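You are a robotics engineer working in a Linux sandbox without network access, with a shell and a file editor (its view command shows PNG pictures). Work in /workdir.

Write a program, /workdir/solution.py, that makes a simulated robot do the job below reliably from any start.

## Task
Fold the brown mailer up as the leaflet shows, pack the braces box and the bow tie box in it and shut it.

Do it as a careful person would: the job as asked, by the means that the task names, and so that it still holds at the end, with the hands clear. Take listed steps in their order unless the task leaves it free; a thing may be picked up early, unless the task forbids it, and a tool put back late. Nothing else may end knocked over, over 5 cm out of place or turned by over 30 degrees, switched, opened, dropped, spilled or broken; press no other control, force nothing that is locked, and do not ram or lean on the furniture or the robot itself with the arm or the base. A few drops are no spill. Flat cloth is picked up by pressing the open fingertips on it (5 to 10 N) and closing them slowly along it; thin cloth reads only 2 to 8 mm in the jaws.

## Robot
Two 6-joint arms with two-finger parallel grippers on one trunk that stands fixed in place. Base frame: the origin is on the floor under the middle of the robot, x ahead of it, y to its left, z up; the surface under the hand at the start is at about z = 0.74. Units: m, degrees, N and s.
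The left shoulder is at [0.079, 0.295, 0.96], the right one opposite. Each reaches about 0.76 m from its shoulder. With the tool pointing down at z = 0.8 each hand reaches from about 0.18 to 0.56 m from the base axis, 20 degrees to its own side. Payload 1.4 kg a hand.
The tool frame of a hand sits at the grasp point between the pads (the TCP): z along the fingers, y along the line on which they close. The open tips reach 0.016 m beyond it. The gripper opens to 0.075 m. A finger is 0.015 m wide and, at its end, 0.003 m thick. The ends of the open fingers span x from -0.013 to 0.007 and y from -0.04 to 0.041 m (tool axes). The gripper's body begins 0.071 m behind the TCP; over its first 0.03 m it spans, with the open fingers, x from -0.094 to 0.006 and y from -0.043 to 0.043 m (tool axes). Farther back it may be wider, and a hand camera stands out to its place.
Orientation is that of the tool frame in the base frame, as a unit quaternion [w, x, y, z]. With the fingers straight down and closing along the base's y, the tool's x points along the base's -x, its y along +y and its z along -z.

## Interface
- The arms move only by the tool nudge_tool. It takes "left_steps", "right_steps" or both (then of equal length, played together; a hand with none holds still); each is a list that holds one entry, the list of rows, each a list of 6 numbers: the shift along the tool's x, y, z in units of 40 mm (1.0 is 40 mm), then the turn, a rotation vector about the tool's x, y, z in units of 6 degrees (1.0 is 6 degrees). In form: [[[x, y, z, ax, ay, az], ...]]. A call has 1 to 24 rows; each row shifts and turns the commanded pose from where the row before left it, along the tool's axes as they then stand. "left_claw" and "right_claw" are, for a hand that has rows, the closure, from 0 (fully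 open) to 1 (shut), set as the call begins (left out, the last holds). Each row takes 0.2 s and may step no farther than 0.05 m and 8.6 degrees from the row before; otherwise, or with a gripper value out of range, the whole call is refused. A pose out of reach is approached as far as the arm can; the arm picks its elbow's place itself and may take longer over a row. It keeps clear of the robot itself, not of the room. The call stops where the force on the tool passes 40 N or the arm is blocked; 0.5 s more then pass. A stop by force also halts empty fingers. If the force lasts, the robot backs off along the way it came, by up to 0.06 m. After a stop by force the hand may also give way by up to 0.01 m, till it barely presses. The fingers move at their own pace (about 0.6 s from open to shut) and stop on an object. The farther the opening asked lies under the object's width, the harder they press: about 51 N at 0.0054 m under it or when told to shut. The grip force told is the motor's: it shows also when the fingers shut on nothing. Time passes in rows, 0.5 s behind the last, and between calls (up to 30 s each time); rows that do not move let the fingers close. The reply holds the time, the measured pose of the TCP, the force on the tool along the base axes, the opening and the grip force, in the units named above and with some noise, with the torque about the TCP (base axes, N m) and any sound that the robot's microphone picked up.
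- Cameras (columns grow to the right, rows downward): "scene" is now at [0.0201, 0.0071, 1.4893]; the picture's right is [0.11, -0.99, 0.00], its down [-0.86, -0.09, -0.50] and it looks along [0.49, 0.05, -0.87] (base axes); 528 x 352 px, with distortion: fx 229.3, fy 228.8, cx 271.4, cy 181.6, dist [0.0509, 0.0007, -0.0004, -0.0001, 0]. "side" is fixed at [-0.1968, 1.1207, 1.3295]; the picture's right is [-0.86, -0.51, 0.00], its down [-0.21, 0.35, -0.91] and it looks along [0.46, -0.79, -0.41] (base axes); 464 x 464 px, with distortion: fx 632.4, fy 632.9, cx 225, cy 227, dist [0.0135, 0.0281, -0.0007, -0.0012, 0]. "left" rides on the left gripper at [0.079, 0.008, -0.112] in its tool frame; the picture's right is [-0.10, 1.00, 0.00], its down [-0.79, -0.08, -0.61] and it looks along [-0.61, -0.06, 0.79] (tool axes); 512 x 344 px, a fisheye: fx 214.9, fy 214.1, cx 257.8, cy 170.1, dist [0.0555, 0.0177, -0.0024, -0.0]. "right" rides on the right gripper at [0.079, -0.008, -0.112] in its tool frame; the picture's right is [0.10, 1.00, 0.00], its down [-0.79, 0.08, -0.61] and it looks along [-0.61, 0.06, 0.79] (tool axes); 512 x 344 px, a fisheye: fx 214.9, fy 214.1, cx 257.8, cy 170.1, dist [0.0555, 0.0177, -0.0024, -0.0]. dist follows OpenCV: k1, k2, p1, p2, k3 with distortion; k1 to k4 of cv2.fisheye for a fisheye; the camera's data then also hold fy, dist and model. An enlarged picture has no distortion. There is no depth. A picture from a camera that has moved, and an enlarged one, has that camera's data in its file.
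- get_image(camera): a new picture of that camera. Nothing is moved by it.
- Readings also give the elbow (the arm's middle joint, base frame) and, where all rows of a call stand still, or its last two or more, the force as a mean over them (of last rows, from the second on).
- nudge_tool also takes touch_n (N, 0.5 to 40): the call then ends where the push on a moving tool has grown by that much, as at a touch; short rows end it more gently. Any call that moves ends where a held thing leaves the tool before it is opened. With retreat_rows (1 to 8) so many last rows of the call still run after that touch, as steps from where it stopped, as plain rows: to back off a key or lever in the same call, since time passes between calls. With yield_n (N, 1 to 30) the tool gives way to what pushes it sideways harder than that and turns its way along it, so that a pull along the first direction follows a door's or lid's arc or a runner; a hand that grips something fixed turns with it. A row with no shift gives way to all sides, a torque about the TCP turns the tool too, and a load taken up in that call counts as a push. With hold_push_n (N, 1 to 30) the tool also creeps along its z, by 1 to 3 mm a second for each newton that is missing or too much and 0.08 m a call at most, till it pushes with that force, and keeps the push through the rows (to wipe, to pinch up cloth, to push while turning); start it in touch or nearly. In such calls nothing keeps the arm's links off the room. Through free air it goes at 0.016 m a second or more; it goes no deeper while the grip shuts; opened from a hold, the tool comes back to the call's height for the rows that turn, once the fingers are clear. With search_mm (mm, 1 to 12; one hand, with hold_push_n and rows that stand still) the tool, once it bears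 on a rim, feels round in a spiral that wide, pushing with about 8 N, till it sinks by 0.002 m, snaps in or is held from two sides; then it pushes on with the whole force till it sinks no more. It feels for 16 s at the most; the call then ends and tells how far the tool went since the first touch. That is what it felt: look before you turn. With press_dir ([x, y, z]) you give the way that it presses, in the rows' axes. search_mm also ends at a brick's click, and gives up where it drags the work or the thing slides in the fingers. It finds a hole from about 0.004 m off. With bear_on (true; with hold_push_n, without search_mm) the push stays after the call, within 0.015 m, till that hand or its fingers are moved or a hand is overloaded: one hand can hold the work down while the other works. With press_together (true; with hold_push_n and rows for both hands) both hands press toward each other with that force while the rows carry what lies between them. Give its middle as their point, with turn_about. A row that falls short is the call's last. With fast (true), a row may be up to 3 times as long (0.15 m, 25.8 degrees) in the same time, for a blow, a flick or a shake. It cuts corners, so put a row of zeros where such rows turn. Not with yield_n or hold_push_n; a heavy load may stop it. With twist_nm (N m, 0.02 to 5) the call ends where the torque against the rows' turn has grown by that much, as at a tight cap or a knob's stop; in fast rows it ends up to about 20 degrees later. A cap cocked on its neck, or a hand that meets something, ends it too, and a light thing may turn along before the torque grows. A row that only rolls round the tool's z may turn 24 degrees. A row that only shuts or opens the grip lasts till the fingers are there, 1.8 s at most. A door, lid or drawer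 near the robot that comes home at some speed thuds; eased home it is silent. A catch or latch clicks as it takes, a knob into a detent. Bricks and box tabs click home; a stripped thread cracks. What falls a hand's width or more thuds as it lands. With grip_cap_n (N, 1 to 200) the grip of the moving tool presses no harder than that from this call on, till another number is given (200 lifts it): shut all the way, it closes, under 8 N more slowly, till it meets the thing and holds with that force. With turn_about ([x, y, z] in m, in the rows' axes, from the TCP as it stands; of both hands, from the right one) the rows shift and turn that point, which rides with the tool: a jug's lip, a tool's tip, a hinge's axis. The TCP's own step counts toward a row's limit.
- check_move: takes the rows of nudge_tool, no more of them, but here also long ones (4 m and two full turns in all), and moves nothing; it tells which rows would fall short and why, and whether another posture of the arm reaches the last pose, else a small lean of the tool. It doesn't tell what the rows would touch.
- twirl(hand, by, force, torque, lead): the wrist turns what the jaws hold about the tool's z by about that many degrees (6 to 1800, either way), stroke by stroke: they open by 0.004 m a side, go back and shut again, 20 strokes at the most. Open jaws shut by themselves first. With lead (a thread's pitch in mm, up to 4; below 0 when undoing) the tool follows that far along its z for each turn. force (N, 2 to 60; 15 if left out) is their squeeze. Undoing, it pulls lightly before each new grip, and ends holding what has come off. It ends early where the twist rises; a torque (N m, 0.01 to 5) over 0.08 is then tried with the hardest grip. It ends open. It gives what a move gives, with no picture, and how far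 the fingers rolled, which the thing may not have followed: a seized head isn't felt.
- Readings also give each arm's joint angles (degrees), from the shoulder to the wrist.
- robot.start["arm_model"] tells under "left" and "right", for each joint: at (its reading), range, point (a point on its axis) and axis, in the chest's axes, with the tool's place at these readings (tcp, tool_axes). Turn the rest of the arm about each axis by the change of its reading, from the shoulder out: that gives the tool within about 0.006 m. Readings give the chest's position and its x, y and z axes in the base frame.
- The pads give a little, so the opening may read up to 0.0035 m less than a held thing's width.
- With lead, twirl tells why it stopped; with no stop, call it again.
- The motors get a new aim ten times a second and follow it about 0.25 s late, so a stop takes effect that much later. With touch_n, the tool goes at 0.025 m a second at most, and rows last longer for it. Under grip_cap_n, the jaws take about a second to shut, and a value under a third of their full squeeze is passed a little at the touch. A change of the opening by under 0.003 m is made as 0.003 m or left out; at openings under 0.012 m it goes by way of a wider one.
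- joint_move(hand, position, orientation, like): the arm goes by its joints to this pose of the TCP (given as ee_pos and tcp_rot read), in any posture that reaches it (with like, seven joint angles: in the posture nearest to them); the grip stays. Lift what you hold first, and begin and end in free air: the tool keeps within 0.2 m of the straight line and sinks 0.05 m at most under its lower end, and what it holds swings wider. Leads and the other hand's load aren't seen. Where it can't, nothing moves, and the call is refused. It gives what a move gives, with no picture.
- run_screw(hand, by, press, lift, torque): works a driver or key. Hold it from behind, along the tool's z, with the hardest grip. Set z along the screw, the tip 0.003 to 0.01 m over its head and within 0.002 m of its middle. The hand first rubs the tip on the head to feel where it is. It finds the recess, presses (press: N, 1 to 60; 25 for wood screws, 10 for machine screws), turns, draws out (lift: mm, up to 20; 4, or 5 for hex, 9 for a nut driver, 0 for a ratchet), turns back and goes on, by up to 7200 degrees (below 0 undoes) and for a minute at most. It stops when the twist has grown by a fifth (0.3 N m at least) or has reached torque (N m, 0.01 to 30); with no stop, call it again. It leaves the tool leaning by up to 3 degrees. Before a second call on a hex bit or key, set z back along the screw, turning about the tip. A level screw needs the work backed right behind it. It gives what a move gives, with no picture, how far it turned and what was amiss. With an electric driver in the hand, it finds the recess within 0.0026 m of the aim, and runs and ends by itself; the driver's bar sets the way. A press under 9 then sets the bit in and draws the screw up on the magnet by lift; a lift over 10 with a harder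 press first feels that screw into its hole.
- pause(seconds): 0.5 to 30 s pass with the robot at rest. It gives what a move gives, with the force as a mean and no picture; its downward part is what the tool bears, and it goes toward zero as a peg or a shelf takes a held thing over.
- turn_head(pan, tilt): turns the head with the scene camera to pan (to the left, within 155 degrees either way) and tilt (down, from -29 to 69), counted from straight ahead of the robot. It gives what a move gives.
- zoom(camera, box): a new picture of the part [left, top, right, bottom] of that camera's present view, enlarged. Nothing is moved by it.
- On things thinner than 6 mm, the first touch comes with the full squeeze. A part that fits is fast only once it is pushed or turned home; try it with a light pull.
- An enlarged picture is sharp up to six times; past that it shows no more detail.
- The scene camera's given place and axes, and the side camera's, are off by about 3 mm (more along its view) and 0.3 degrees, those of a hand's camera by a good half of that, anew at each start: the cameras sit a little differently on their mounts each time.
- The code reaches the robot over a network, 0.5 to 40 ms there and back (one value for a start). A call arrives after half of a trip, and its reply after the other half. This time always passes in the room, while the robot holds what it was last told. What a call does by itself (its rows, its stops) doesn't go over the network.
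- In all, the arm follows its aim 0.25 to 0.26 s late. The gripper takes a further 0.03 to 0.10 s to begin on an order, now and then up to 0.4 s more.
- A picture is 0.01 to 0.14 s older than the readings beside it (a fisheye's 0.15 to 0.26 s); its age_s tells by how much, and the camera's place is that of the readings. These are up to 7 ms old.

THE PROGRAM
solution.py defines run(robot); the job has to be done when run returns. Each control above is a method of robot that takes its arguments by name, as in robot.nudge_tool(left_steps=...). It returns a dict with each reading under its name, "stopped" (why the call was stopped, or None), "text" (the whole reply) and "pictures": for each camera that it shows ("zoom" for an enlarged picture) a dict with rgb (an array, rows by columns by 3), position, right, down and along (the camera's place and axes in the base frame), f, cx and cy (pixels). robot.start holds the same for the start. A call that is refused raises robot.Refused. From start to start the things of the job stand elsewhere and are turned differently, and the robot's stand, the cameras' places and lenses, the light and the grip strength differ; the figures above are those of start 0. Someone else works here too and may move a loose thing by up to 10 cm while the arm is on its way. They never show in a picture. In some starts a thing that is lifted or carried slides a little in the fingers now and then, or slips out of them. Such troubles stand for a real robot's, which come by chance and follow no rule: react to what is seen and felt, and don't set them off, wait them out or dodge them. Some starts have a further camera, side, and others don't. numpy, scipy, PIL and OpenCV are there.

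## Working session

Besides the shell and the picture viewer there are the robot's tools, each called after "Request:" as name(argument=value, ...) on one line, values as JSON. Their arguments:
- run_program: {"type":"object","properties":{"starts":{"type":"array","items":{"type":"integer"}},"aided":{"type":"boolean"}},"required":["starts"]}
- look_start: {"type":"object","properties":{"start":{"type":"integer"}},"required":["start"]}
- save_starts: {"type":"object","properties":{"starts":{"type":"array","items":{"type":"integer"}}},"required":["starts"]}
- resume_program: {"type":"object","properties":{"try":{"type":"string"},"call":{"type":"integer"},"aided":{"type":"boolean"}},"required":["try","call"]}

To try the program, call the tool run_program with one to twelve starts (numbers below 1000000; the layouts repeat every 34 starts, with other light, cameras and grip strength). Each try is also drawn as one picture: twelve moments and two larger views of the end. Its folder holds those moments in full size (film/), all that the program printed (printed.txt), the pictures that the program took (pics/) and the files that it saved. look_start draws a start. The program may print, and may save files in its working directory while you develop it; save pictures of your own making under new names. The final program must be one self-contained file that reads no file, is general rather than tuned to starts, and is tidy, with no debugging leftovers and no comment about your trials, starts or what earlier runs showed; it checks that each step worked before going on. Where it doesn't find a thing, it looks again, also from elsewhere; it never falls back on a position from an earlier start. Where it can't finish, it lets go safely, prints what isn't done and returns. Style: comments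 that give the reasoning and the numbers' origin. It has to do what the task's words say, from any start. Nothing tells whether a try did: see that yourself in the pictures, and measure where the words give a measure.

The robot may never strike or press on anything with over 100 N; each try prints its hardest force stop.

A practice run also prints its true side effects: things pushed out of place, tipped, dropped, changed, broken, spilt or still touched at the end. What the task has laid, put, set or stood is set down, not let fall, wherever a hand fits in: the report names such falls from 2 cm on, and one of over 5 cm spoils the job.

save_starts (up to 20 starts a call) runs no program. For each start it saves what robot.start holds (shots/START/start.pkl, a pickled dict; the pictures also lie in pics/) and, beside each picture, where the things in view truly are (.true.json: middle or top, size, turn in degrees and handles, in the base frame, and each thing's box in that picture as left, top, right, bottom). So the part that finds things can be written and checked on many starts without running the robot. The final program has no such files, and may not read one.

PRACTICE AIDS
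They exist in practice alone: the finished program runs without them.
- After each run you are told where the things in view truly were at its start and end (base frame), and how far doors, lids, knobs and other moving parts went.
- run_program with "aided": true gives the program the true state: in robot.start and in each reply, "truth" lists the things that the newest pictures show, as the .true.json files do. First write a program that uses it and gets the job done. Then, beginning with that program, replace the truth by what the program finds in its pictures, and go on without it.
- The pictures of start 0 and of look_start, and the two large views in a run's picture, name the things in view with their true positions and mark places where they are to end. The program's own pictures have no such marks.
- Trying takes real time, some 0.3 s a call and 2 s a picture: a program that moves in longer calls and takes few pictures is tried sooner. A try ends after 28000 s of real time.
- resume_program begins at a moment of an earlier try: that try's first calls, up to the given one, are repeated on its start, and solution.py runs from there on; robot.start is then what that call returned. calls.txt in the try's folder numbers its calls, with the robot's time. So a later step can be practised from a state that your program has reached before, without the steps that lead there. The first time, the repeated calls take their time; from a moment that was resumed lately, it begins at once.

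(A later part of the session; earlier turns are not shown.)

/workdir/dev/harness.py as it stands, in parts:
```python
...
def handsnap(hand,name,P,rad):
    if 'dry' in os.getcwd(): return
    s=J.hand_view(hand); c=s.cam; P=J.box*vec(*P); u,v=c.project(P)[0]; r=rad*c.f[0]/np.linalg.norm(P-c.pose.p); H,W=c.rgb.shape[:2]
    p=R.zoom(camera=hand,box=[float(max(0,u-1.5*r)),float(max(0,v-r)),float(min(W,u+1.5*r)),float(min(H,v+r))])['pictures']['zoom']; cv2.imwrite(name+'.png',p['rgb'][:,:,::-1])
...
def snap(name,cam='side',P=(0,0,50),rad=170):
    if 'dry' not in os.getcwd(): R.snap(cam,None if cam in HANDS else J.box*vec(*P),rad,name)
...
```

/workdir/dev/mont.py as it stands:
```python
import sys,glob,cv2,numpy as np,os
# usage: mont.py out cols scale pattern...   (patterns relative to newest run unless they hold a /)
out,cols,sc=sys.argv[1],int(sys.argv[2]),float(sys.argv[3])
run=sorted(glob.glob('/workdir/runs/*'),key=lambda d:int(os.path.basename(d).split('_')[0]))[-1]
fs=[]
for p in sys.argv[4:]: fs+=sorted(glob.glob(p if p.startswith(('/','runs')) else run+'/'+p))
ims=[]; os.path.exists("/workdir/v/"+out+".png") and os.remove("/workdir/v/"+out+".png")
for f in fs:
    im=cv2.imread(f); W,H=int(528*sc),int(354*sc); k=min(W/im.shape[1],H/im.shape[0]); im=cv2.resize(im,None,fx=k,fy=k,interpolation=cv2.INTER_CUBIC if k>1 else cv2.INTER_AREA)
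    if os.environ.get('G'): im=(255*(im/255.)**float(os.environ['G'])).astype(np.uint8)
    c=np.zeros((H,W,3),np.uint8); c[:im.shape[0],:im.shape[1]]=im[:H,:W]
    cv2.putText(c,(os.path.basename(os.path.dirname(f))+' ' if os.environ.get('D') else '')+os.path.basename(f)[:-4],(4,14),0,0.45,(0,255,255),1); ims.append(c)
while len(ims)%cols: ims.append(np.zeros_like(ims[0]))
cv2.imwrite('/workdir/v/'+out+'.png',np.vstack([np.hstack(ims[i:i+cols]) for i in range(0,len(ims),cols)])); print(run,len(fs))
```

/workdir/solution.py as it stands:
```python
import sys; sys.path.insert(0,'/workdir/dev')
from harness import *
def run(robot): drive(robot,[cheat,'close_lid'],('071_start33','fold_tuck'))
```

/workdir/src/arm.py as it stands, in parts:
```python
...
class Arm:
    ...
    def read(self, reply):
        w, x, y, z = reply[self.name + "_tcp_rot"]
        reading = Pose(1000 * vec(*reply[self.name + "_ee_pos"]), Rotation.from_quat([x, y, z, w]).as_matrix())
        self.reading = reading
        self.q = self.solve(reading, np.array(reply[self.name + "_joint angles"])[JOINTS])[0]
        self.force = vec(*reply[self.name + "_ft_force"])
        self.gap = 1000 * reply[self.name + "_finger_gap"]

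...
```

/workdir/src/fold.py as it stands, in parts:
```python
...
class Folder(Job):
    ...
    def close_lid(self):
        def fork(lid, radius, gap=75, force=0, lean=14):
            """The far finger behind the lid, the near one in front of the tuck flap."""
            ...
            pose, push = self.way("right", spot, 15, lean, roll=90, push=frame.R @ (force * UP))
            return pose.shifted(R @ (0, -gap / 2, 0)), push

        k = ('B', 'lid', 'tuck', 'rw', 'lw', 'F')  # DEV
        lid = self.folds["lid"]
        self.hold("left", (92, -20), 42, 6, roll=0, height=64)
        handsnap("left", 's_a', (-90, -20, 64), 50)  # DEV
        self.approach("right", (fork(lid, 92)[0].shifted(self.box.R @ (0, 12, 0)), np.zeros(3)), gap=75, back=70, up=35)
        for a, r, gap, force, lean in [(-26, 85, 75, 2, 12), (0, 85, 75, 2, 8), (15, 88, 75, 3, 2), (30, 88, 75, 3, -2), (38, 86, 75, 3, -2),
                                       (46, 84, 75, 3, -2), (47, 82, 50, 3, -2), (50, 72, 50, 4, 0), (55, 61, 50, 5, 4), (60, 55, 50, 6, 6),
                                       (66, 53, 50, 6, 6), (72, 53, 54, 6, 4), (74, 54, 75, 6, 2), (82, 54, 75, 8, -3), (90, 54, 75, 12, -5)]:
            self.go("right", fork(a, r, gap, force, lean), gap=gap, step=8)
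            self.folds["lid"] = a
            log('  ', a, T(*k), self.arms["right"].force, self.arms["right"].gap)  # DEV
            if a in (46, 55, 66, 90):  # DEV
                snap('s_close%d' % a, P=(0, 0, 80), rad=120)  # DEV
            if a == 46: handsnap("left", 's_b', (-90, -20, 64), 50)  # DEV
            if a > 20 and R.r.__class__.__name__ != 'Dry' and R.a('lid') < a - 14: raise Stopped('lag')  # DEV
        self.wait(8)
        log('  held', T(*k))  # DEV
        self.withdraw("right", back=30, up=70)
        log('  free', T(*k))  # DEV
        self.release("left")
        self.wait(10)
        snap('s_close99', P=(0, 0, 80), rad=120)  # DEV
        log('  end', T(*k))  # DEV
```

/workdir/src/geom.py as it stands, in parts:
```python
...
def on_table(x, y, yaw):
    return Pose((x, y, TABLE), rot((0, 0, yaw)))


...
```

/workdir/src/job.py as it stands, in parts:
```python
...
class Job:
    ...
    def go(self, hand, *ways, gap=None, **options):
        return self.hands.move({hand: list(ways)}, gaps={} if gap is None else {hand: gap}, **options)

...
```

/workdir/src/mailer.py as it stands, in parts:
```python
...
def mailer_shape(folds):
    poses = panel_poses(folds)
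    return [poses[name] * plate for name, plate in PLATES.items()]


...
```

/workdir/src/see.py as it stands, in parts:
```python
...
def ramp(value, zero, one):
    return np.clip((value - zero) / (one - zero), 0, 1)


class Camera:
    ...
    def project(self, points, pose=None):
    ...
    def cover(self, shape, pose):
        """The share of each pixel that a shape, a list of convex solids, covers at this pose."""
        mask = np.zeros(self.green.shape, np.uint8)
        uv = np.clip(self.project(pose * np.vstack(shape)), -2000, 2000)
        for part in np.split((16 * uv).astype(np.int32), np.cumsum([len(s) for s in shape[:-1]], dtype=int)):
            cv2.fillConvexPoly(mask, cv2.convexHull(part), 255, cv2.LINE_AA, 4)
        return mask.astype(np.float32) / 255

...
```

Request:
resume_program(try="071_start33", call=418, aided=true)

```text
start 33: the program crashed; ended at 717 s after 4 calls; force stops 0; side effects: wj mailer left roll is still touched; picture: runs/072_start33/film.png
truly, at the start (base frame, m): brown mailer middle [0.35, -0.066, 0.741], turned -94.0 degrees; braces box middle [0.349, -0.449, 0.749], turned 81.0 degrees; brown mailer inside top [0.354, -0.066, 0.743], turned -94.0 degrees; bow tie box middle [0.418, 0.261, 0.749], turned -157.0 degrees; brown mailer right inner wall middle [0.336, -0.256, 0.741], turned to 0.0 degrees (shut 90.0, open 0.0); brown mailer left wall top middle [0.362, 0.092, 0.741], turned to 0.0 degrees (shut 90.0, open 0.0); brown mailer left outer wall middle [0.359, 0.058, 0.741], turned to -0.0 degrees (shut 90.0, open 0.0); brown mailer left front ear middle [0.273, 0.055, 0.741], turned to -0.0 degrees (shut 90.0, open 0.0); brown mailer right wall top middle [0.338, -0.223,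 0.741], turned to 0.0 degrees (shut 90.0, open 0.0); brown mailer left inner wall middle [0.364, 0.125, 0.741], turned to 0.0 degrees (shut 90.0, open 0.0); brown mailer right outer wall middle [0.341, -0.189, 0.741], turned to -0.0 degrees (shut 90.0, open 0.0); brown mailer right back ear middle [0.427, -0.187, 0.741], turned to 0.0 degrees (shut 90.0, open 0.0); brown mailer left back ear middle [0.444, 0.042, 0.741], turned to 0.0 degrees (shut 90.0, open 0.0); brown mailer right front ear middle [0.256, -0.174, 0.741], turned to -0.0 degrees (shut 90.0, open 0.0); brown mailer front wall middle [0.263, -0.059, 0.741], turned to -0.0 degrees (shut 90.0, open 0.0); brown mailer back wall middle [0.437, -0.072, 0.741], turned to -0.0 degrees (shut 90.0, open 0.0)
truly, at the end (base frame, m): brown mailer middle [0.382, -0.004, 0.741], turned -88.0 degrees; braces box middle [0.349, -0.449, 0.749], turned 81.0 degrees; brown mailer inside top [0.386, -0.003, 0.743], turned -88.0 degrees; bow tie box middle [0.419, 0.371, 0.749], turned -179.0 degrees; brown mailer left wall top middle [0.379, 0.086, 0.803], turned to 84.1 degrees (shut 90.0, open 0.0); brown mailer left outer wall middle [0.379, 0.089, 0.772], turned to 90.4 degrees (shut 90.0, open 0.0); brown mailer left inner wall middle [0.379, 0.082, 0.773], turned to 95.2 degrees (shut 90.0, open 0.0); brown mailer left lid wing middle [0.46, 0.081, 0.858], turned to 88.5 degrees (shut 90.0, open 0.0); brown mailer front wall middle [0.325, -0.005, 0.772], turned to 89.6 degrees (shut 90.0, open 0.0); brown mailer back wall middle [0.439, -0.002, 0.772], turned to 89.1 degrees (shut 90.0, open 0.0); brown mailer lid middle [0.478, -0.001, 0.842], turned to -43.4 degrees (shut 90.0, open 0.0); brown mailer tuck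 flap middle [0.498, 0.0, 0.901], turned to 85.2 degrees (shut 90.0, open 0.0); brown mailer right wall top middle [0.384, -0.094, 0.803], turned to 83.8 degrees (shut 90.0, open 0.0); brown mailer right inner wall middle [0.384, -0.09, 0.773], turned to 95.4 degrees (shut 90.0, open 0.0); brown mailer right front ear middle [0.353, -0.095, 0.771], turned to 89.5 degrees (shut 90.0, open 0.0); brown mailer right outer wall middle [0.384, -0.097, 0.772], turned to 89.6 degrees (shut 90.0, open 0.0)
truly, parts that move: brown mailer right inner wall turns from 90 (shut) to 0 (open) degrees: 0 at the start, 0 to 96.6 on the way, 95.4 at the end; brown mailer left wall top turns from 90 (shut) to 0 (open) degrees: 0 at the start, 0 to 84.2 on the way, 84.1 at the end; brown mailer left outer wall turns from 90 (shut) to 0 (open) degrees: -0 at the start, -0 to 90.4 on the way, 90.4 at the end; brown mailer left front ear turns from 90 (shut) to 0 (open) degrees: -0 at the start, -0 to -0 on the way, -0 at the end; brown mailer right wall top turns from 90 (shut) to 0 (open) degrees: 0 at the start, 0 to 84.1 on the way, 83.8 at the end; brown mailer left inner wall turns from 90 (shut) to 0 (open) degrees: 0 at the start, 0 to 97 on the way, 95.2 at the end; brown mailer right outer wall turns from 90 (shut) to 0 (open) degrees: -0 at the start, -0 to 90.4 on the way, 89.6 at the end; brown mailer right back ear turns from 90 (shut) to 0 (open) degrees: 0 at the start, 0 to 90 on the way, 89.5 at the end
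Traceback (most recent call last):
  File "solution.py", line 3, in run
    def run(robot): drive(robot,[cheat,'close_lid'],('071_start33','fold_tuck'))
                    ~~~~~^^^^^^^^^^^^^^^^^^^^^^^^^^^^^^^^^^^^^^^^^^^^^^^^^^^^^^^
  File "/workdir/dev/harness.py", line 18, in drive
    try: getattr(j,f)(*a) if isinstance(f,str) else f(j,*a)
         ~~~~~~~~~~~~^^^^
  File "/workdir/src/fold.py", line 360, in close_lid
    handsnap("left", 's_a', (-90, -20, 64), 50)  # DEV
    ^^^^^^^^
NameError: name 'handsnap' is not defined
```

```bash
cd /workdir && dev/L; G=0.7 python3 dev/mont.py m 3 1.0 's_*.png'
```

```text
== cheat call 419 t 711
  hold [ 95.  -23.2  56.1] [-1.8  1.1 26.5]
  File "<frozen runpy>", line 88, in _run_code
  File "solution.py", line 3, in run
  File "/workdir/dev/harness.py", line 18, in drive
  File "/workdir/src/fold.py", line 360, in close_lid
NameError: name 'handsnap' is not definedTraceback (most recent call last):
  File "/workdir/dev/mont.py", line 14, in <module>
    cv2.imwrite('/workdir/v/'+out+'.png',np.vstack([np.hstack(ims[i:i+cols]) for i in range(0,len(ims),cols)])); print(run,len(fs))
                                         ~~~~~~~~~^^^^^^^^^^^^^^^^^^^^^^^^^^^^^^^^^^^^^^^^^^^^^^^^^^^^^^^^^^^^
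    return _nx.concatenate(arrs, 0, dtype=dtype, casting=casting)
           ~~~~~~~~~~~~~~~^^^^^^^^^^^^^^^^^^^^^^^^^^^^^^^^^^^^^^^
ValueError: need at least one array to concatenate
```

View /workdir/v/m.png

```text
The path /workdir/v/m.png does not exist. Please provide a valid path.
```

```bash
cd /workdir && echo 'builtins.handsnap=handsnap' >> dev/harness.py && CM=8 python3 dev/dry.py 33 2>&1 | grep -v "wall top/finger"
```

```text
close_lid:365 {'@tuck/finger': 1}
dry ok
```

Request:
resume_program(try="071_start33", call=418, aided=true)

```text
start 33: the program ran to its end; ended at 767 s after 39 calls; force stops 0; side effects: none; picture: runs/073_start33/film.png
truly, at the start (base frame, m): brown mailer middle [0.35, -0.066, 0.741], turned -94.0 degrees; braces box middle [0.349, -0.449, 0.749], turned 81.0 degrees; brown mailer inside top [0.354, -0.066, 0.743], turned -94.0 degrees; bow tie box middle [0.418, 0.261, 0.749], turned -157.0 degrees; brown mailer right inner wall middle [0.336, -0.256, 0.741], turned to 0.0 degrees (shut 90.0, open 0.0); brown mailer left wall top middle [0.362, 0.092, 0.741], turned to 0.0 degrees (shut 90.0, open 0.0); brown mailer left outer wall middle [0.359, 0.058, 0.741], turned to -0.0 degrees (shut 90.0, open 0.0); brown mailer left front ear middle [0.273, 0.055, 0.741], turned to -0.0 degrees (shut 90.0, open 0.0); brown mailer right wall top middle [0.338, -0.223, 0.741], turned to 0.0 degrees (shut 90.0, open 0.0); brown mailer left inner wall middle [0.364, 0.125, 0.741], turned to 0.0 degrees (shut 90.0, open 0.0); brown mailer right outer wall middle [0.341, -0.189, 0.741], turned to -0.0 degrees (shut 90.0, open 0.0); brown mailer right back ear middle [0.427, -0.187, 0.741], turned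 to 0.0 degrees (shut 90.0, open 0.0); brown mailer left back ear middle [0.444, 0.042, 0.741], turned to 0.0 degrees (shut 90.0, open 0.0); brown mailer right front ear middle [0.256, -0.174, 0.741], turned to -0.0 degrees (shut 90.0, open 0.0); brown mailer front wall middle [0.263, -0.059, 0.741], turned to -0.0 degrees (shut 90.0, open 0.0); brown mailer back wall middle [0.437, -0.072, 0.741], turned to -0.0 degrees (shut 90.0, open 0.0)
truly, at the end (base frame, m): brown mailer middle [0.381, -0.005, 0.741], turned -89.0 degrees; braces box middle [0.349, -0.449, 0.749], turned 81.0 degrees; brown mailer inside top [0.385, -0.005, 0.743], turned -89.0 degrees; bow tie box middle [0.419, 0.371, 0.749], turned -179.0 degrees; brown mailer right lid wing middle [0.38, -0.088, 0.817], turned to 88.5 degrees (shut 90.0, open 0.0); brown mailer right wall top middle [0.382, -0.096, 0.803], turned to 83.9 degrees (shut 90.0, open 0.0); brown mailer left lid wing middle [0.377, 0.077, 0.817], turned to 88.7 degrees (shut 90.0, open 0.0); brown mailer left wall top middle [0.38, 0.085, 0.803], turned to 84.4 degrees (shut 90.0, open 0.0); brown mailer right front ear middle [0.351, -0.096, 0.77], turned to 89.5 degrees (shut 90.0, open 0.0); brown mailer right outer wall middle [0.382, -0.099, 0.772], turned to 89.6 degrees (shut 90.0, open 0.0); brown mailer right inner wall middle [0.382, -0.092, 0.773], turned to 95.4 degrees (shut 90.0, open 0.0); brown mailer left outer wall middle [0.38, 0.088, 0.772], turned to 89.6 degrees (shut 90.0, open 0.0)
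truly, parts that move: brown mailer right inner wall turns from 90 (shut) to 0 (open) degrees: 0 at the start, 0 to 95.5 on the way, 95.4 at the end; brown mailer left wall top turns from 90 (shut) to 0 (open) degrees: 0 at the start, 0 to 84.4 on the way, 84.4 at the end; brown mailer left outer wall turns from 90 (shut) to 0 (open) degrees: -0 at the start, -0 to 90.4 on the way, 89.6 at the end; brown mailer left front ear turns from 90 (shut) to 0 (open) degrees: -0 at the start, -0 to 90 on the way, 90 at the end; brown mailer right wall top turns from 90 (shut) to 0 (open) degrees: 0 at the start, 0 to 83.9 on the way, 83.9 at the end; brown mailer left inner wall turns from 90 (shut) to 0 (open) degrees: 0 at the start, 0 to 95.2 on the way, 94.9 at the end; brown mailer right outer wall turns from 90 (shut) to 0 (open) degrees: -0 at the start, -0 to 89.6 on the way, 89.6 at the end; brown mailer right back ear turns from 90 (shut) to 0 (open) degrees: 0 at the start, 0 to 89.5 on the way, 89.5 at the end
```

```bash
cd /workdir && dev/L; G=0.7 python3 dev/mont.py m 4 1.0 's_*.png'
```

```text
== cheat call 419 t 711
  hold [ 95.2 -22.6  56.5] [-2.6  0.7 25.4]
   -26 [382,-4,0 y-88 t0] B=90 lid=-30 tuck=85 rw=88 lw=88 F=90 [-1.6 -1.3 -0.1] 75.0
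   0 [382,-4,0 y-88 t0] B=91 lid=-4 tuck=85 rw=88 lw=88 F=90 [3.5 2.  0.8] 75.0
   15 [382,-4,0 y-88 t0] B=91 lid=14 tuck=85 rw=88 lw=88 F=90 [ 0.2  0.1 -1.5] 75.0
   30 [382,-4,0 y-88 t0] B=91 lid=28 tuck=85 rw=88 lw=88 F=90 [3.4 1.9 1.1] 75.0
   38 [382,-4,0 y-88 t0] B=91 lid=36 tuck=85 rw=88 lw=88 F=90 [4.6 1.8 1.8] 75.0
   46 [382,-4,0 y-88 t0] B=91 lid=44 tuck=85 rw=88 lw=89 F=90 [3.2 1.1 0.9] 75.0
   47 [381,-4,0 y-89 t0] B=91 lid=46 tuck=85 rw=88 lw=89 F=90 [-2.7 -1.4  0.9] 50.0
   50 [381,-4,0 y-89 t0] B=91 lid=52 tuck=85 rw=88 lw=89 F=90 [2.8 1.1 3.1] 50.0
   55 [381,-4,0 y-89 t0] B=91 lid=61 tuck=86 rw=88 lw=89 F=90 [1.5 1.3 2.5] 50.0
   60 [381,-4,0 y-89 t0] B=91 lid=69 tuck=86 rw=88 lw=89 F=90 [0.7 1.4 2.6] 50.0
   66 [381,-4,0 y-89 t0] B=91 lid=73 tuck=85 rw=89 lw=89 F=90 [-1.2 -1.9  3.2] 50.0
   72 [381,-4,0 y-89 t0] B=91 lid=76 tuck=84 rw=89 lw=89 F=90 [-3.3 -1.1  1.9] 53.900000000000006
   74 [381,-4,0 y-89 t0] B=91 lid=76 tuck=83 rw=89 lw=89 F=90 [2.3 1.6 2.2] 74.89999999999999
   82 [381,-4,0 y-89 t0] B=91 lid=80 tuck=76 rw=89 lw=89 F=90 [-3.3 -2.   5.7] 74.89999999999999
   90 [381,-4,0 y-89 t0] B=91 lid=85 tuck=62 rw=89 lw=89 F=91 [-4.7 -1.3 12.4] 74.6
  held [381,-4,0 y-89 t0] B=91 lid=86 tuck=60 rw=89 lw=89 F=91
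  free [381,-5,0 y-89 t0] B=91 lid=53 tuck=69 rw=88 lw=89 F=91
  end [381,-5,0 y-89 t0] B=91 lid=53 tuck=69 rw=88 lw=89 F=91
== close_lid call 457 t 767
/workdir/runs/073_start33 7
```

View /workdir/v/m.png

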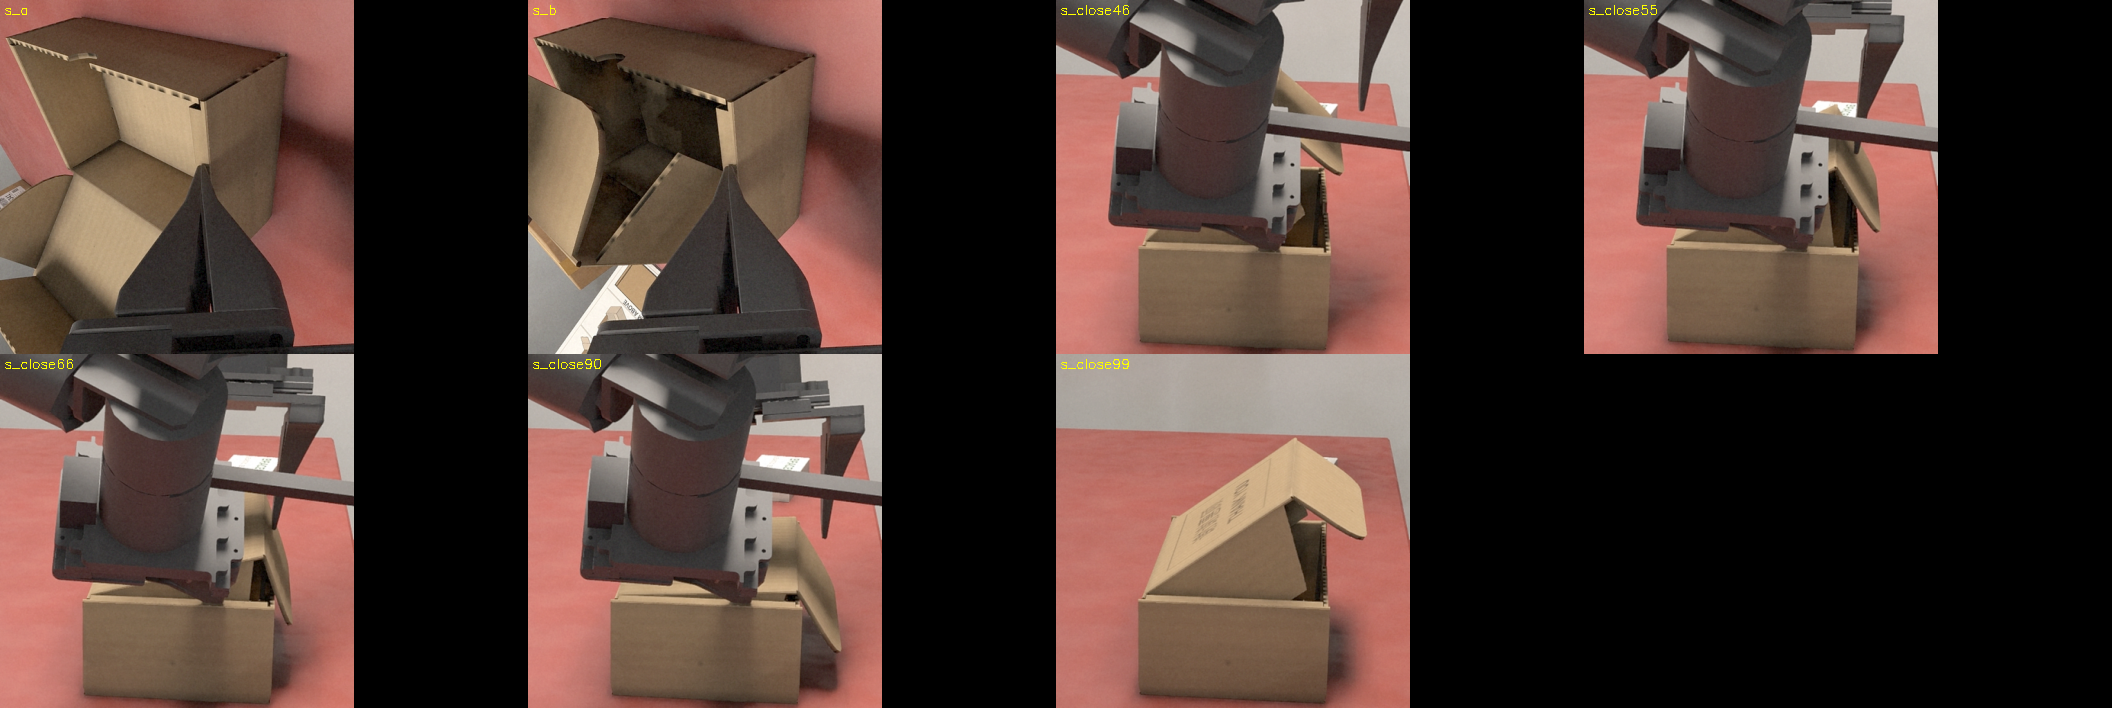

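```bash
cd /workdir && python3 - <<'E'
s=open('src/fold.py').read()
a=s.index('''        for a, r, gap, force, lean in [(-26'''); b=s.index('''            self.go("right", fork(a, r''')
s=s[:a]+'''        for a, r, gap, force, lean in [(-26, 85, 75, 2, 12), (0, 85, 75, 2, 8), (15, 88, 75, 3, 2), (30, 88, 75, 3, -2),
                                       (46, 84, 75, 3, -2), (55, 61, 75, 3, 3), (55, 60, 62, 4, 6), (55, 59, 49, 5, 11), (62, 55, 51, 5, 12),
                                       (68, 52, 54, 5, 12), (70, 52, 75, 5, 4), (82, 54, 75, 8, -3), (90, 54, 75, 14, -5)]:
'''+s[b:]
s=s.replace('''            if a in (46, 55, 66, 90):  # DEV
                snap('s_close%d' % a, P=(0, 0, 80), rad=120)  # DEV
            if a == 46: handsnap("left", 's_b', (-90, -20, 64), 50)  # DEV
''','''            if a in (55, 68, 90):  # DEV
                handsnap("left", 's_close%d_%d' % (a, 99 - gap), (-40, -40, 70), 80)  # DEV
''').replace('''        handsnap("left", 's_a', (-90, -20, 64), 50)  # DEV
''','')
open('src/fold.py','w').write(s)
E
CM=8 python3 dev/dry.py 33 2>&1 | grep -v "wall top/finger"
```

```text
close_lid:364 {'@tuck/finger': 1}
dry ok
```

Request:
resume_program(try="071_start33", call=418, aided=true)

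```text
start 33: the program ran to its end; ended at 770 s after 42 calls; force stops 0; side effects: none; picture: runs/074_start33/film.png
truly, at the start (base frame, m): brown mailer middle [0.35, -0.066, 0.741], turned -94.0 degrees; braces box middle [0.349, -0.449, 0.749], turned 81.0 degrees; brown mailer inside top [0.354, -0.066, 0.743], turned -94.0 degrees; bow tie box middle [0.418, 0.261, 0.749], turned -157.0 degrees; brown mailer right inner wall middle [0.336, -0.256, 0.741], turned to 0.0 degrees (shut 90.0, open 0.0); brown mailer left wall top middle [0.362, 0.092, 0.741], turned to 0.0 degrees (shut 90.0, open 0.0); brown mailer left outer wall middle [0.359, 0.058, 0.741], turned to -0.0 degrees (shut 90.0, open 0.0); brown mailer left front ear middle [0.273, 0.055, 0.741], turned to -0.0 degrees (shut 90.0, open 0.0); brown mailer right wall top middle [0.338, -0.223, 0.741], turned to 0.0 degrees (shut 90.0, open 0.0); brown mailer left inner wall middle [0.364, 0.125, 0.741], turned to 0.0 degrees (shut 90.0, open 0.0); brown mailer right outer wall middle [0.341, -0.189, 0.741], turned to -0.0 degrees (shut 90.0, open 0.0); brown mailer right back ear middle [0.427, -0.187, 0.741], turned to 0.0 degrees (shut 90.0, open 0.0); brown mailer left back ear middle [0.444, 0.042, 0.741], turned to 0.0 degrees (shut 90.0, open 0.0); brown mailer right front ear middle [0.256, -0.174, 0.741], turned to -0.0 degrees (shut 90.0, open 0.0); brown mailer front wall middle [0.263, -0.059, 0.741], turned to -0.0 degrees (shut 90.0, open 0.0); brown mailer back wall middle [0.437, -0.072, 0.741], turned to -0.0 degrees (shut 90.0, open 0.0)
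truly, at the end (base frame, m): brown mailer middle [0.382, -0.005, 0.741], turned -89.0 degrees; braces box middle [0.349, -0.449, 0.749], turned 81.0 degrees; bow tie box middle [0.419, 0.371, 0.749], turned -179.0 degrees; brown mailer right wall top middle [0.384, -0.095, 0.803], turned to 83.9 degrees (shut 90.0, open 0.0); brown mailer left wall top middle [0.38, 0.085, 0.803], turned to 84.5 degrees (shut 90.0, open 0.0); brown mailer right front ear middle [0.352, -0.096, 0.771], turned to 89.5 degrees (shut 90.0, open 0.0); brown mailer right outer wall middle [0.384, -0.098, 0.772], turned to 89.6 degrees (shut 90.0, open 0.0); brown mailer right inner wall middle [0.384, -0.091, 0.773], turned to 95.4 degrees (shut 90.0, open 0.0); brown mailer right lid wing middle [0.385, -0.087, 0.778], turned to 89.0 degrees (shut 90.0, open 0.0); brown mailer left outer wall middle [0.38, 0.089, 0.772], turned to 89.6 degrees (shut 90.0, open 0.0); brown mailer left inner wall middle [0.38, 0.082, 0.773], turned to 94.8 degrees (shut 90.0, open 0.0)
truly, parts that move: brown mailer right inner wall turns from 90 (shut) to 0 (open) degrees: 0 at the start, 0 to 95.5 on the way, 95.4 at the end; brown mailer left wall top turns from 90 (shut) to 0 (open) degrees: 0 at the start, 0 to 84.5 on the way, 84.5 at the end; brown mailer left outer wall turns from 90 (shut) to 0 (open) degrees: -0 at the start, -0 to 90.4 on the way, 89.6 at the end; brown mailer left front ear turns from 90 (shut) to 0 (open) degrees: -0 at the start, -0 to -0 on the way, -0 at the end; brown mailer right wall top turns from 90 (shut) to 0 (open) degrees: 0 at the start, 0 to 83.9 on the way, 83.9 at the end; brown mailer left inner wall turns from 90 (shut) to 0 (open) degrees: 0 at the start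, 0 to 95.2 on the way, 94.8 at the end; brown mailer right outer wall turns from 90 (shut) to 0 (open) degrees: -0 at the start, -0 to 89.6 on the way, 89.6 at the end; brown mailer right back ear turns from 90 (shut) to 0 (open) degrees: 0 at the start, 0 to 89.5 on the way, 89.5 at the end
```

```bash
cd /workdir && dev/L; G=0.7 python3 dev/mont.py m 3 1.0 's_*.png'
```

```text
== cheat call 419 t 711
  hold [ 95.4 -23.1  56.6] [-2.2  0.5 25.8]
   -26 [382,-4,0 y-88 t0] B=90 lid=-30 tuck=85 rw=88 lw=88 F=90 [1.1 0.3 0.2] 75.0
   0 [382,-4,0 y-88 t0] B=91 lid=-4 tuck=85 rw=88 lw=88 F=90 [3.1 1.5 0.4] 75.0
   15 [382,-4,0 y-88 t0] B=91 lid=14 tuck=85 rw=88 lw=88 F=90 [ 3.7  2.2 -0.1] 75.0
   30 [382,-4,0 y-88 t0] B=91 lid=29 tuck=85 rw=88 lw=88 F=90 [2.6 2.2 0.6] 75.0
   46 [382,-4,0 y-88 t0] B=91 lid=45 tuck=85 rw=88 lw=89 F=90 [1.3 0.8 2.2] 75.0
   55 [382,-4,0 y-88 t0] B=91 lid=53 tuck=85 rw=88 lw=89 F=90 [ 1.2 -0.7  3.6] 75.0
   55 [382,-4,0 y-89 t0] B=91 lid=58 tuck=85 rw=88 lw=89 F=90 [2.3 0.6 1.7] 62.199999999999996
   55 [382,-4,0 y-89 t0] B=91 lid=60 tuck=101 rw=88 lw=89 F=90 [1.3 2.3 5.4] 49.6
   62 [382,-4,0 y-89 t0] B=91 lid=60 tuck=101 rw=88 lw=89 F=90 [-3.  -1.  16.7] 49.8
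   68 [382,-4,0 y-89 t0] B=91 lid=72 tuck=114 rw=89 lw=89 F=91 [-3.1 -1.4  5.1] 44.900000000000006
   70 [382,-4,0 y-89 t0] B=91 lid=69 tuck=104 rw=88 lw=89 F=90 [-2.  -1.7  1.4] 74.80000000000001
   82 [382,-4,0 y-89 t0] B=91 lid=80 tuck=98 rw=89 lw=89 F=90 [-2.5 -1.6  3.7] 74.80000000000001
   90 [382,-4,0 y-89 t0] B=91 lid=91 tuck=88 rw=89 lw=89 F=89 [-2.9 -1.7  6.5] 74.5
  held [382,-4,0 y-89 t0] B=91 lid=91 tuck=88 rw=89 lw=89 F=89
  free [382,-4,0 y-89 t0] B=91 lid=91 tuck=88 rw=89 lw=89 F=89
  end [382,-5,0 y-89 t0] B=91 lid=91 tuck=88 rw=89 lw=89 F=89
== close_lid call 460 t 770
/workdir/runs/074_start33 6
```

View /workdir/v/m.png

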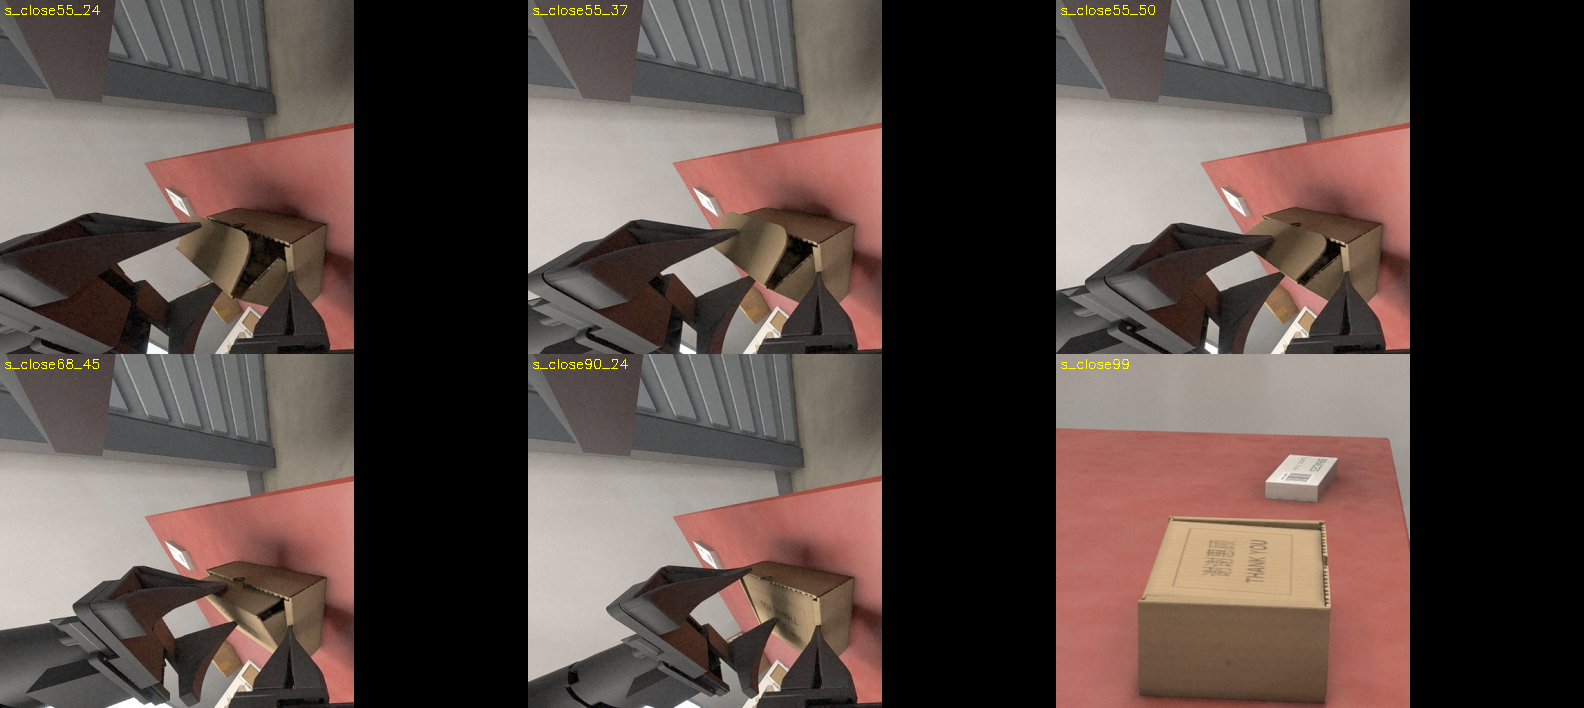

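```bash
cd /workdir && ls runs/071_start33/pics | head -50; ls runs/071_start33; head -c 600 runs/071_start33/pics/$(ls runs/071_start33/pics | grep json | head -1); cat dev/mont.py
```

```text
416_zoom.json
416_zoom.png
417_scene.json
417_scene.png
429_side.json
429_side.png
430_zoom.json
430_zoom.png
439_zoom.json
439_zoom.png
440_scene.json
440_scene.png
452_zoom.json
452_zoom.png
461_zoom.json
461_zoom.png
462_scene.json
462_scene.png
472_zoom.json
472_zoom.png
481_zoom.json
481_zoom.png
482_scene.json
482_scene.png
492_zoom.json
492_zoom.png
494_zoom.json
494_zoom.png
500_zoom.json
500_zoom.png
504_zoom.json
504_zoom.png
508_zoom.json
508_zoom.png
516_zoom.json
516_zoom.png
calls.txt
ck_cheat.pkl
ck_close_lid.pkl
ck_fold_tuck.pkl
ck_fold_wing_left.pkl
ck_fold_wing_right.pkl
film
film.png
log.txt
pics
printed.txt
s_close30.png
s_close45.png
s_close56.png
s_close68.png
s_close90.png
s_close99.png
s_tuck.png
s_wingleft.png
s_wingright.png
solution.py
{"position": [0.0207, -0.0, 1.489], "right": [-0.0004, -1.0, 0.0], "down": [-0.8669, 0.0004, -0.4986], "along": [0.4986, -0.0002, -0.8669], "f": 585.1, "cx": 264.9, "cy": 169.7, "age_s": 0.083}import sys,glob,cv2,numpy as np,os
# usage: mont.py out cols scale pattern...   (patterns relative to newest run unless they hold a /)
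out,cols,sc=sys.argv[1],int(sys.argv[2]),float(sys.argv[3])
run=sorted(glob.glob('/workdir/runs/*'),key=lambda d:int(os.path.basename(d).split('_')[0]))[-1]
fs=[]
for p in sys.argv[4:]: fs+=sorted(glob.glob(p if p.startswith(('/','runs')) else run+'/'+p))
ims=[]; os.path.exists("/workdir/v/"+out+".png") and os.remove("/workdir/v/"+out+".png")
for f in fs:
    im=cv2.imread(f); W,H=int(528*sc),int(354*sc); k=min(W/im.shape[1],H/im.shape[0]); im=cv2.resize(im,None,fx=k,fy=k,interpolation=cv2.INTER_CUBIC if k>1 else cv2.INTER_AREA)
    if os.environ.get('G'): im=(255*(im/255.)**float(os.environ['G'])).astype(np.uint8)
    c=np.zeros((H,W,3),np.uint8); c[:im.shape[0],:im.shape[1]]=im[:H,:W]
    cv2.putText(c,(os.path.basename(os.path.dirname(f))+' ' if os.environ.get('D') else '')+os.path.basename(f)[:-4],(4,14),0,0.45,(0,255,255),1); ims.append(c)
while len(ims)%cols: ims.append(np.zeros_like(ims[0]))
cv2.imwrite('/workdir/v/'+out+'.png',np.vstack([np.hstack(ims[i:i+cols]) for i in range(0,len(ims),cols)])); print(run,len(fs))
```

```bash
cd /workdir && cat > dev/ov.py <<'E'
import sys,json,pickle; sys.path[:0]=['/workdir/src','/workdir/dev']
from fold import *
def load(path):
    p=json.load(open(path+'.json')); p['rgb']=cv2.imread(path+'.png')[:,:,::-1].copy(); return Camera(p)
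def wire(cam,folds,box,k=2,col=(0,255,0),im=None):
    if im is None: im=cv2.resize((255*(cam.rgb[:,:,::-1]/255.)**0.7).astype(np.uint8),None,fx=k,fy=k,interpolation=cv2.INTER_CUBIC)
    for s in mailer_shape(folds):
        uv=cam.project(box*s[len(s)//2:]); cv2.polylines(im,[(((uv+.5)*k-.5)*16).astype(np.int32)],True,col,1,cv2.LINE_AA,4)
    return im
if __name__=='__main__':
    n,j=pickle.load(open('/workdir/runs/071_start33/ck_fold_wing_left.pkl','rb'))
    cam=load('/workdir/runs/071_start33/pics/461_zoom'); cam.pose=j.scene_error*cam.pose
    print(j.folds,j.scene_error.p)
    a=wire(cam,j.folds,on_table(387.5,-6,-89)); b=cv2.resize(((cam.looks_like['mailer']-cam.table+1)*127).astype(np.uint8),None,fx=2,fy=2)
    cv2.imwrite('/workdir/v/m.png',np.hstack([a[:,150:-150],cv2.cvtColor(b,cv2.COLOR_GRAY2BGR)[:,150:-150]]))
E
python3 dev/ov.py
```

```text
{'right wall top': 90, 'front': 89, 'back': 89, 'left back ear': 90, 'right back ear': 90, 'left front ear': 90, 'right front ear': 90, 'right outer wall': 90, 'right inner wall': 90, 'left outer wall': 90, 'left wall top': 90, 'left inner wall': 90, 'right wing': 94, 'left wing': 94} [5.64496869e+00 1.49002873e+00 1.13686838e-13]
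```

View /workdir/v/m.png

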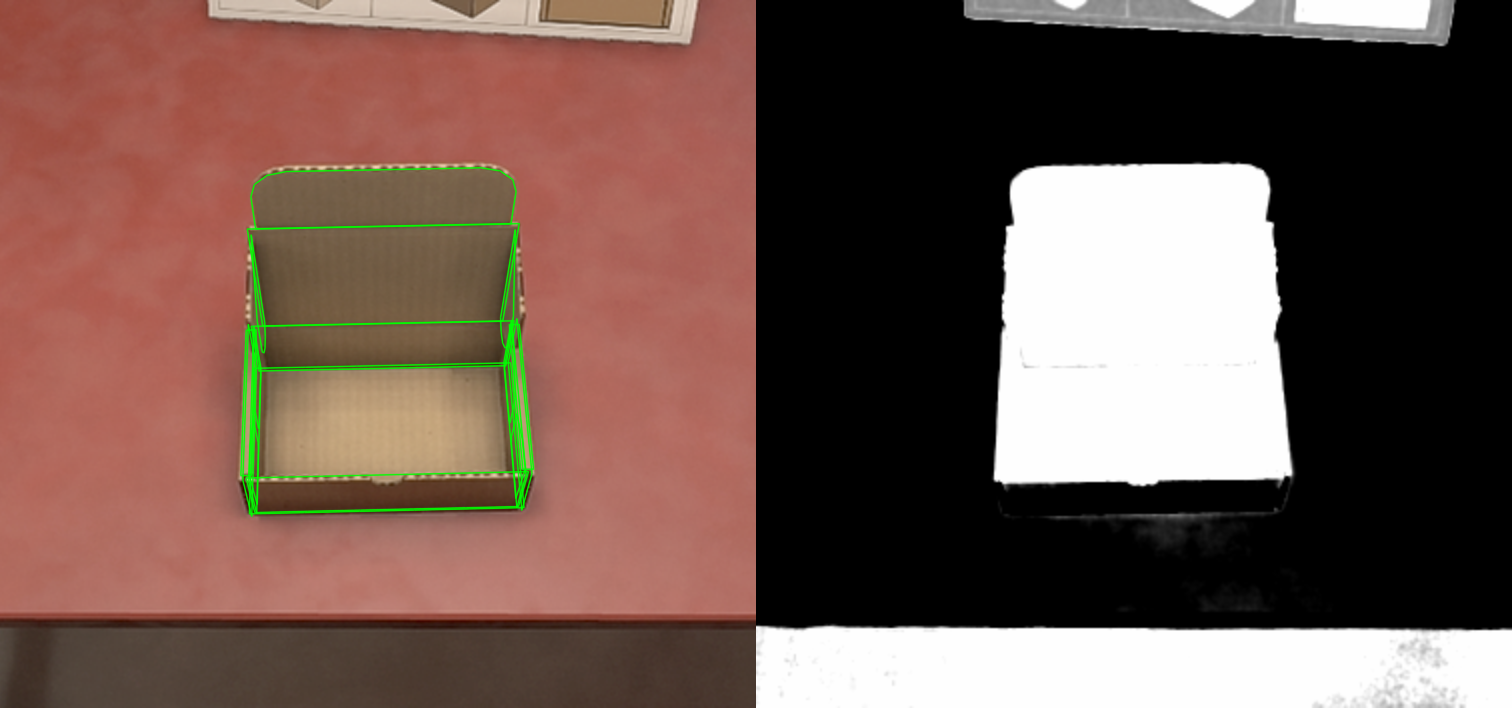

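```bash
cd /workdir && cat > dev/ov2.py <<'E'
from ov import *
ims=[]
for f in sys.argv[1:]:
    cam=load(f); s=cv2.GaussianBlur(cam.rgb.astype(np.float32),(0,0),1)+2; r,g,b=s.transpose(2,0,1)
    def cm(a,lo,hi): return cv2.applyColorMap((ramp(a,lo,hi)*255).astype(np.uint8),cv2.COLORMAP_JET)
    ims.append(np.hstack([x[:,90:-90] for x in (cam.rgb[:,:,::-1],cm(g/r,.4,.9),cm(b/g,.55,1.05),cm(g*g/r/b,.4,1.4))]))
cv2.imwrite('/workdir/v/m.png',np.vstack(ims))
E
cd dev; ls ../runs/058_start33/pics | grep -B1 -A1 scene.png | head -20 | tr '\n' ' '; python3 ov2.py ../runs/071_start33/pics/461_zoom ../runs/071_start33/pics/481_zoom
```

```text
(no output)
```

View /workdir/v/m.png

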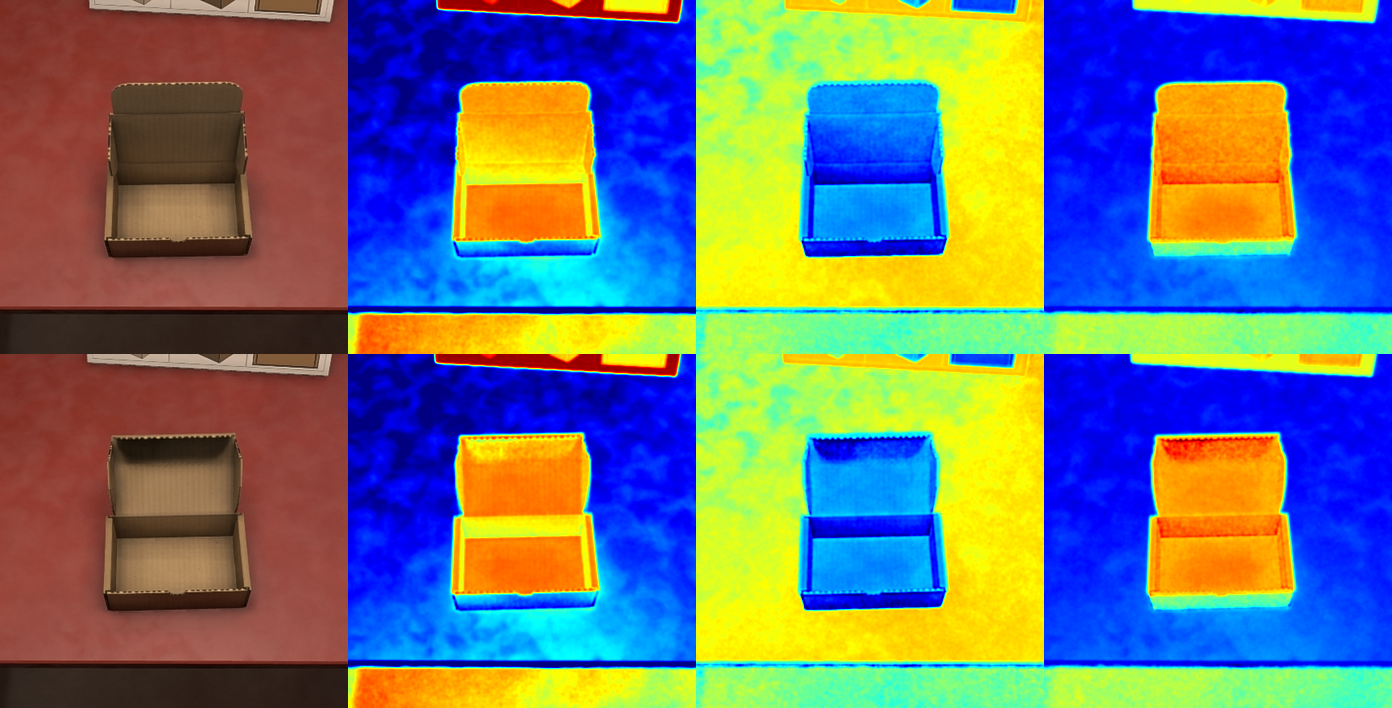

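```bash
cd /workdir/dev && cat > ov3.py <<'E'
from ov import *
rows=[]
for n in range(34):
    cam=load(f'/workdir/shots/{n}/pics/000_scene'); T={t['name']:t for t in json.load(open(f'/workdir/shots/{n}/pics/000_scene.true.json'))['things']}
    t=T['brown mailer']; B=on_table(t['centre'][0]*1000,t['centre'][1]*1000,t['yaw'])
    s=cv2.GaussianBlur(cam.rgb.astype(np.float32),(0,0),.7)+2; r,g,b=s.transpose(2,0,1); d=np.log(g/b)+.25*np.log(g/r)
    cov=cv2.erode(cam.cover(mailer_shape({}),B),np.ones((5,5)))>.99; card=cov&(cam.looks_like['mailer']>.9)
    tab=cv2.erode(cam.table,np.ones((5,5)))>.9; m=np.median(d[tab])
    rows.append([m,*np.percentile(d[tab]-m,(1,99)),*np.percentile(d[card]-m,(2,50,98))])
rows=np.array(rows); np.set_printoptions(precision=2,suppress=True); print(rows.min(0),np.median(rows,0),rows.max(0),sep='\n')
E
python3 ov3.py
```

```text
[-0.14 -0.06  0.02  0.16  0.3   0.33]
[-0.05 -0.03  0.04  0.26  0.32  0.34]
[ 0.04 -0.02  0.12  0.3   0.33  0.35]
```

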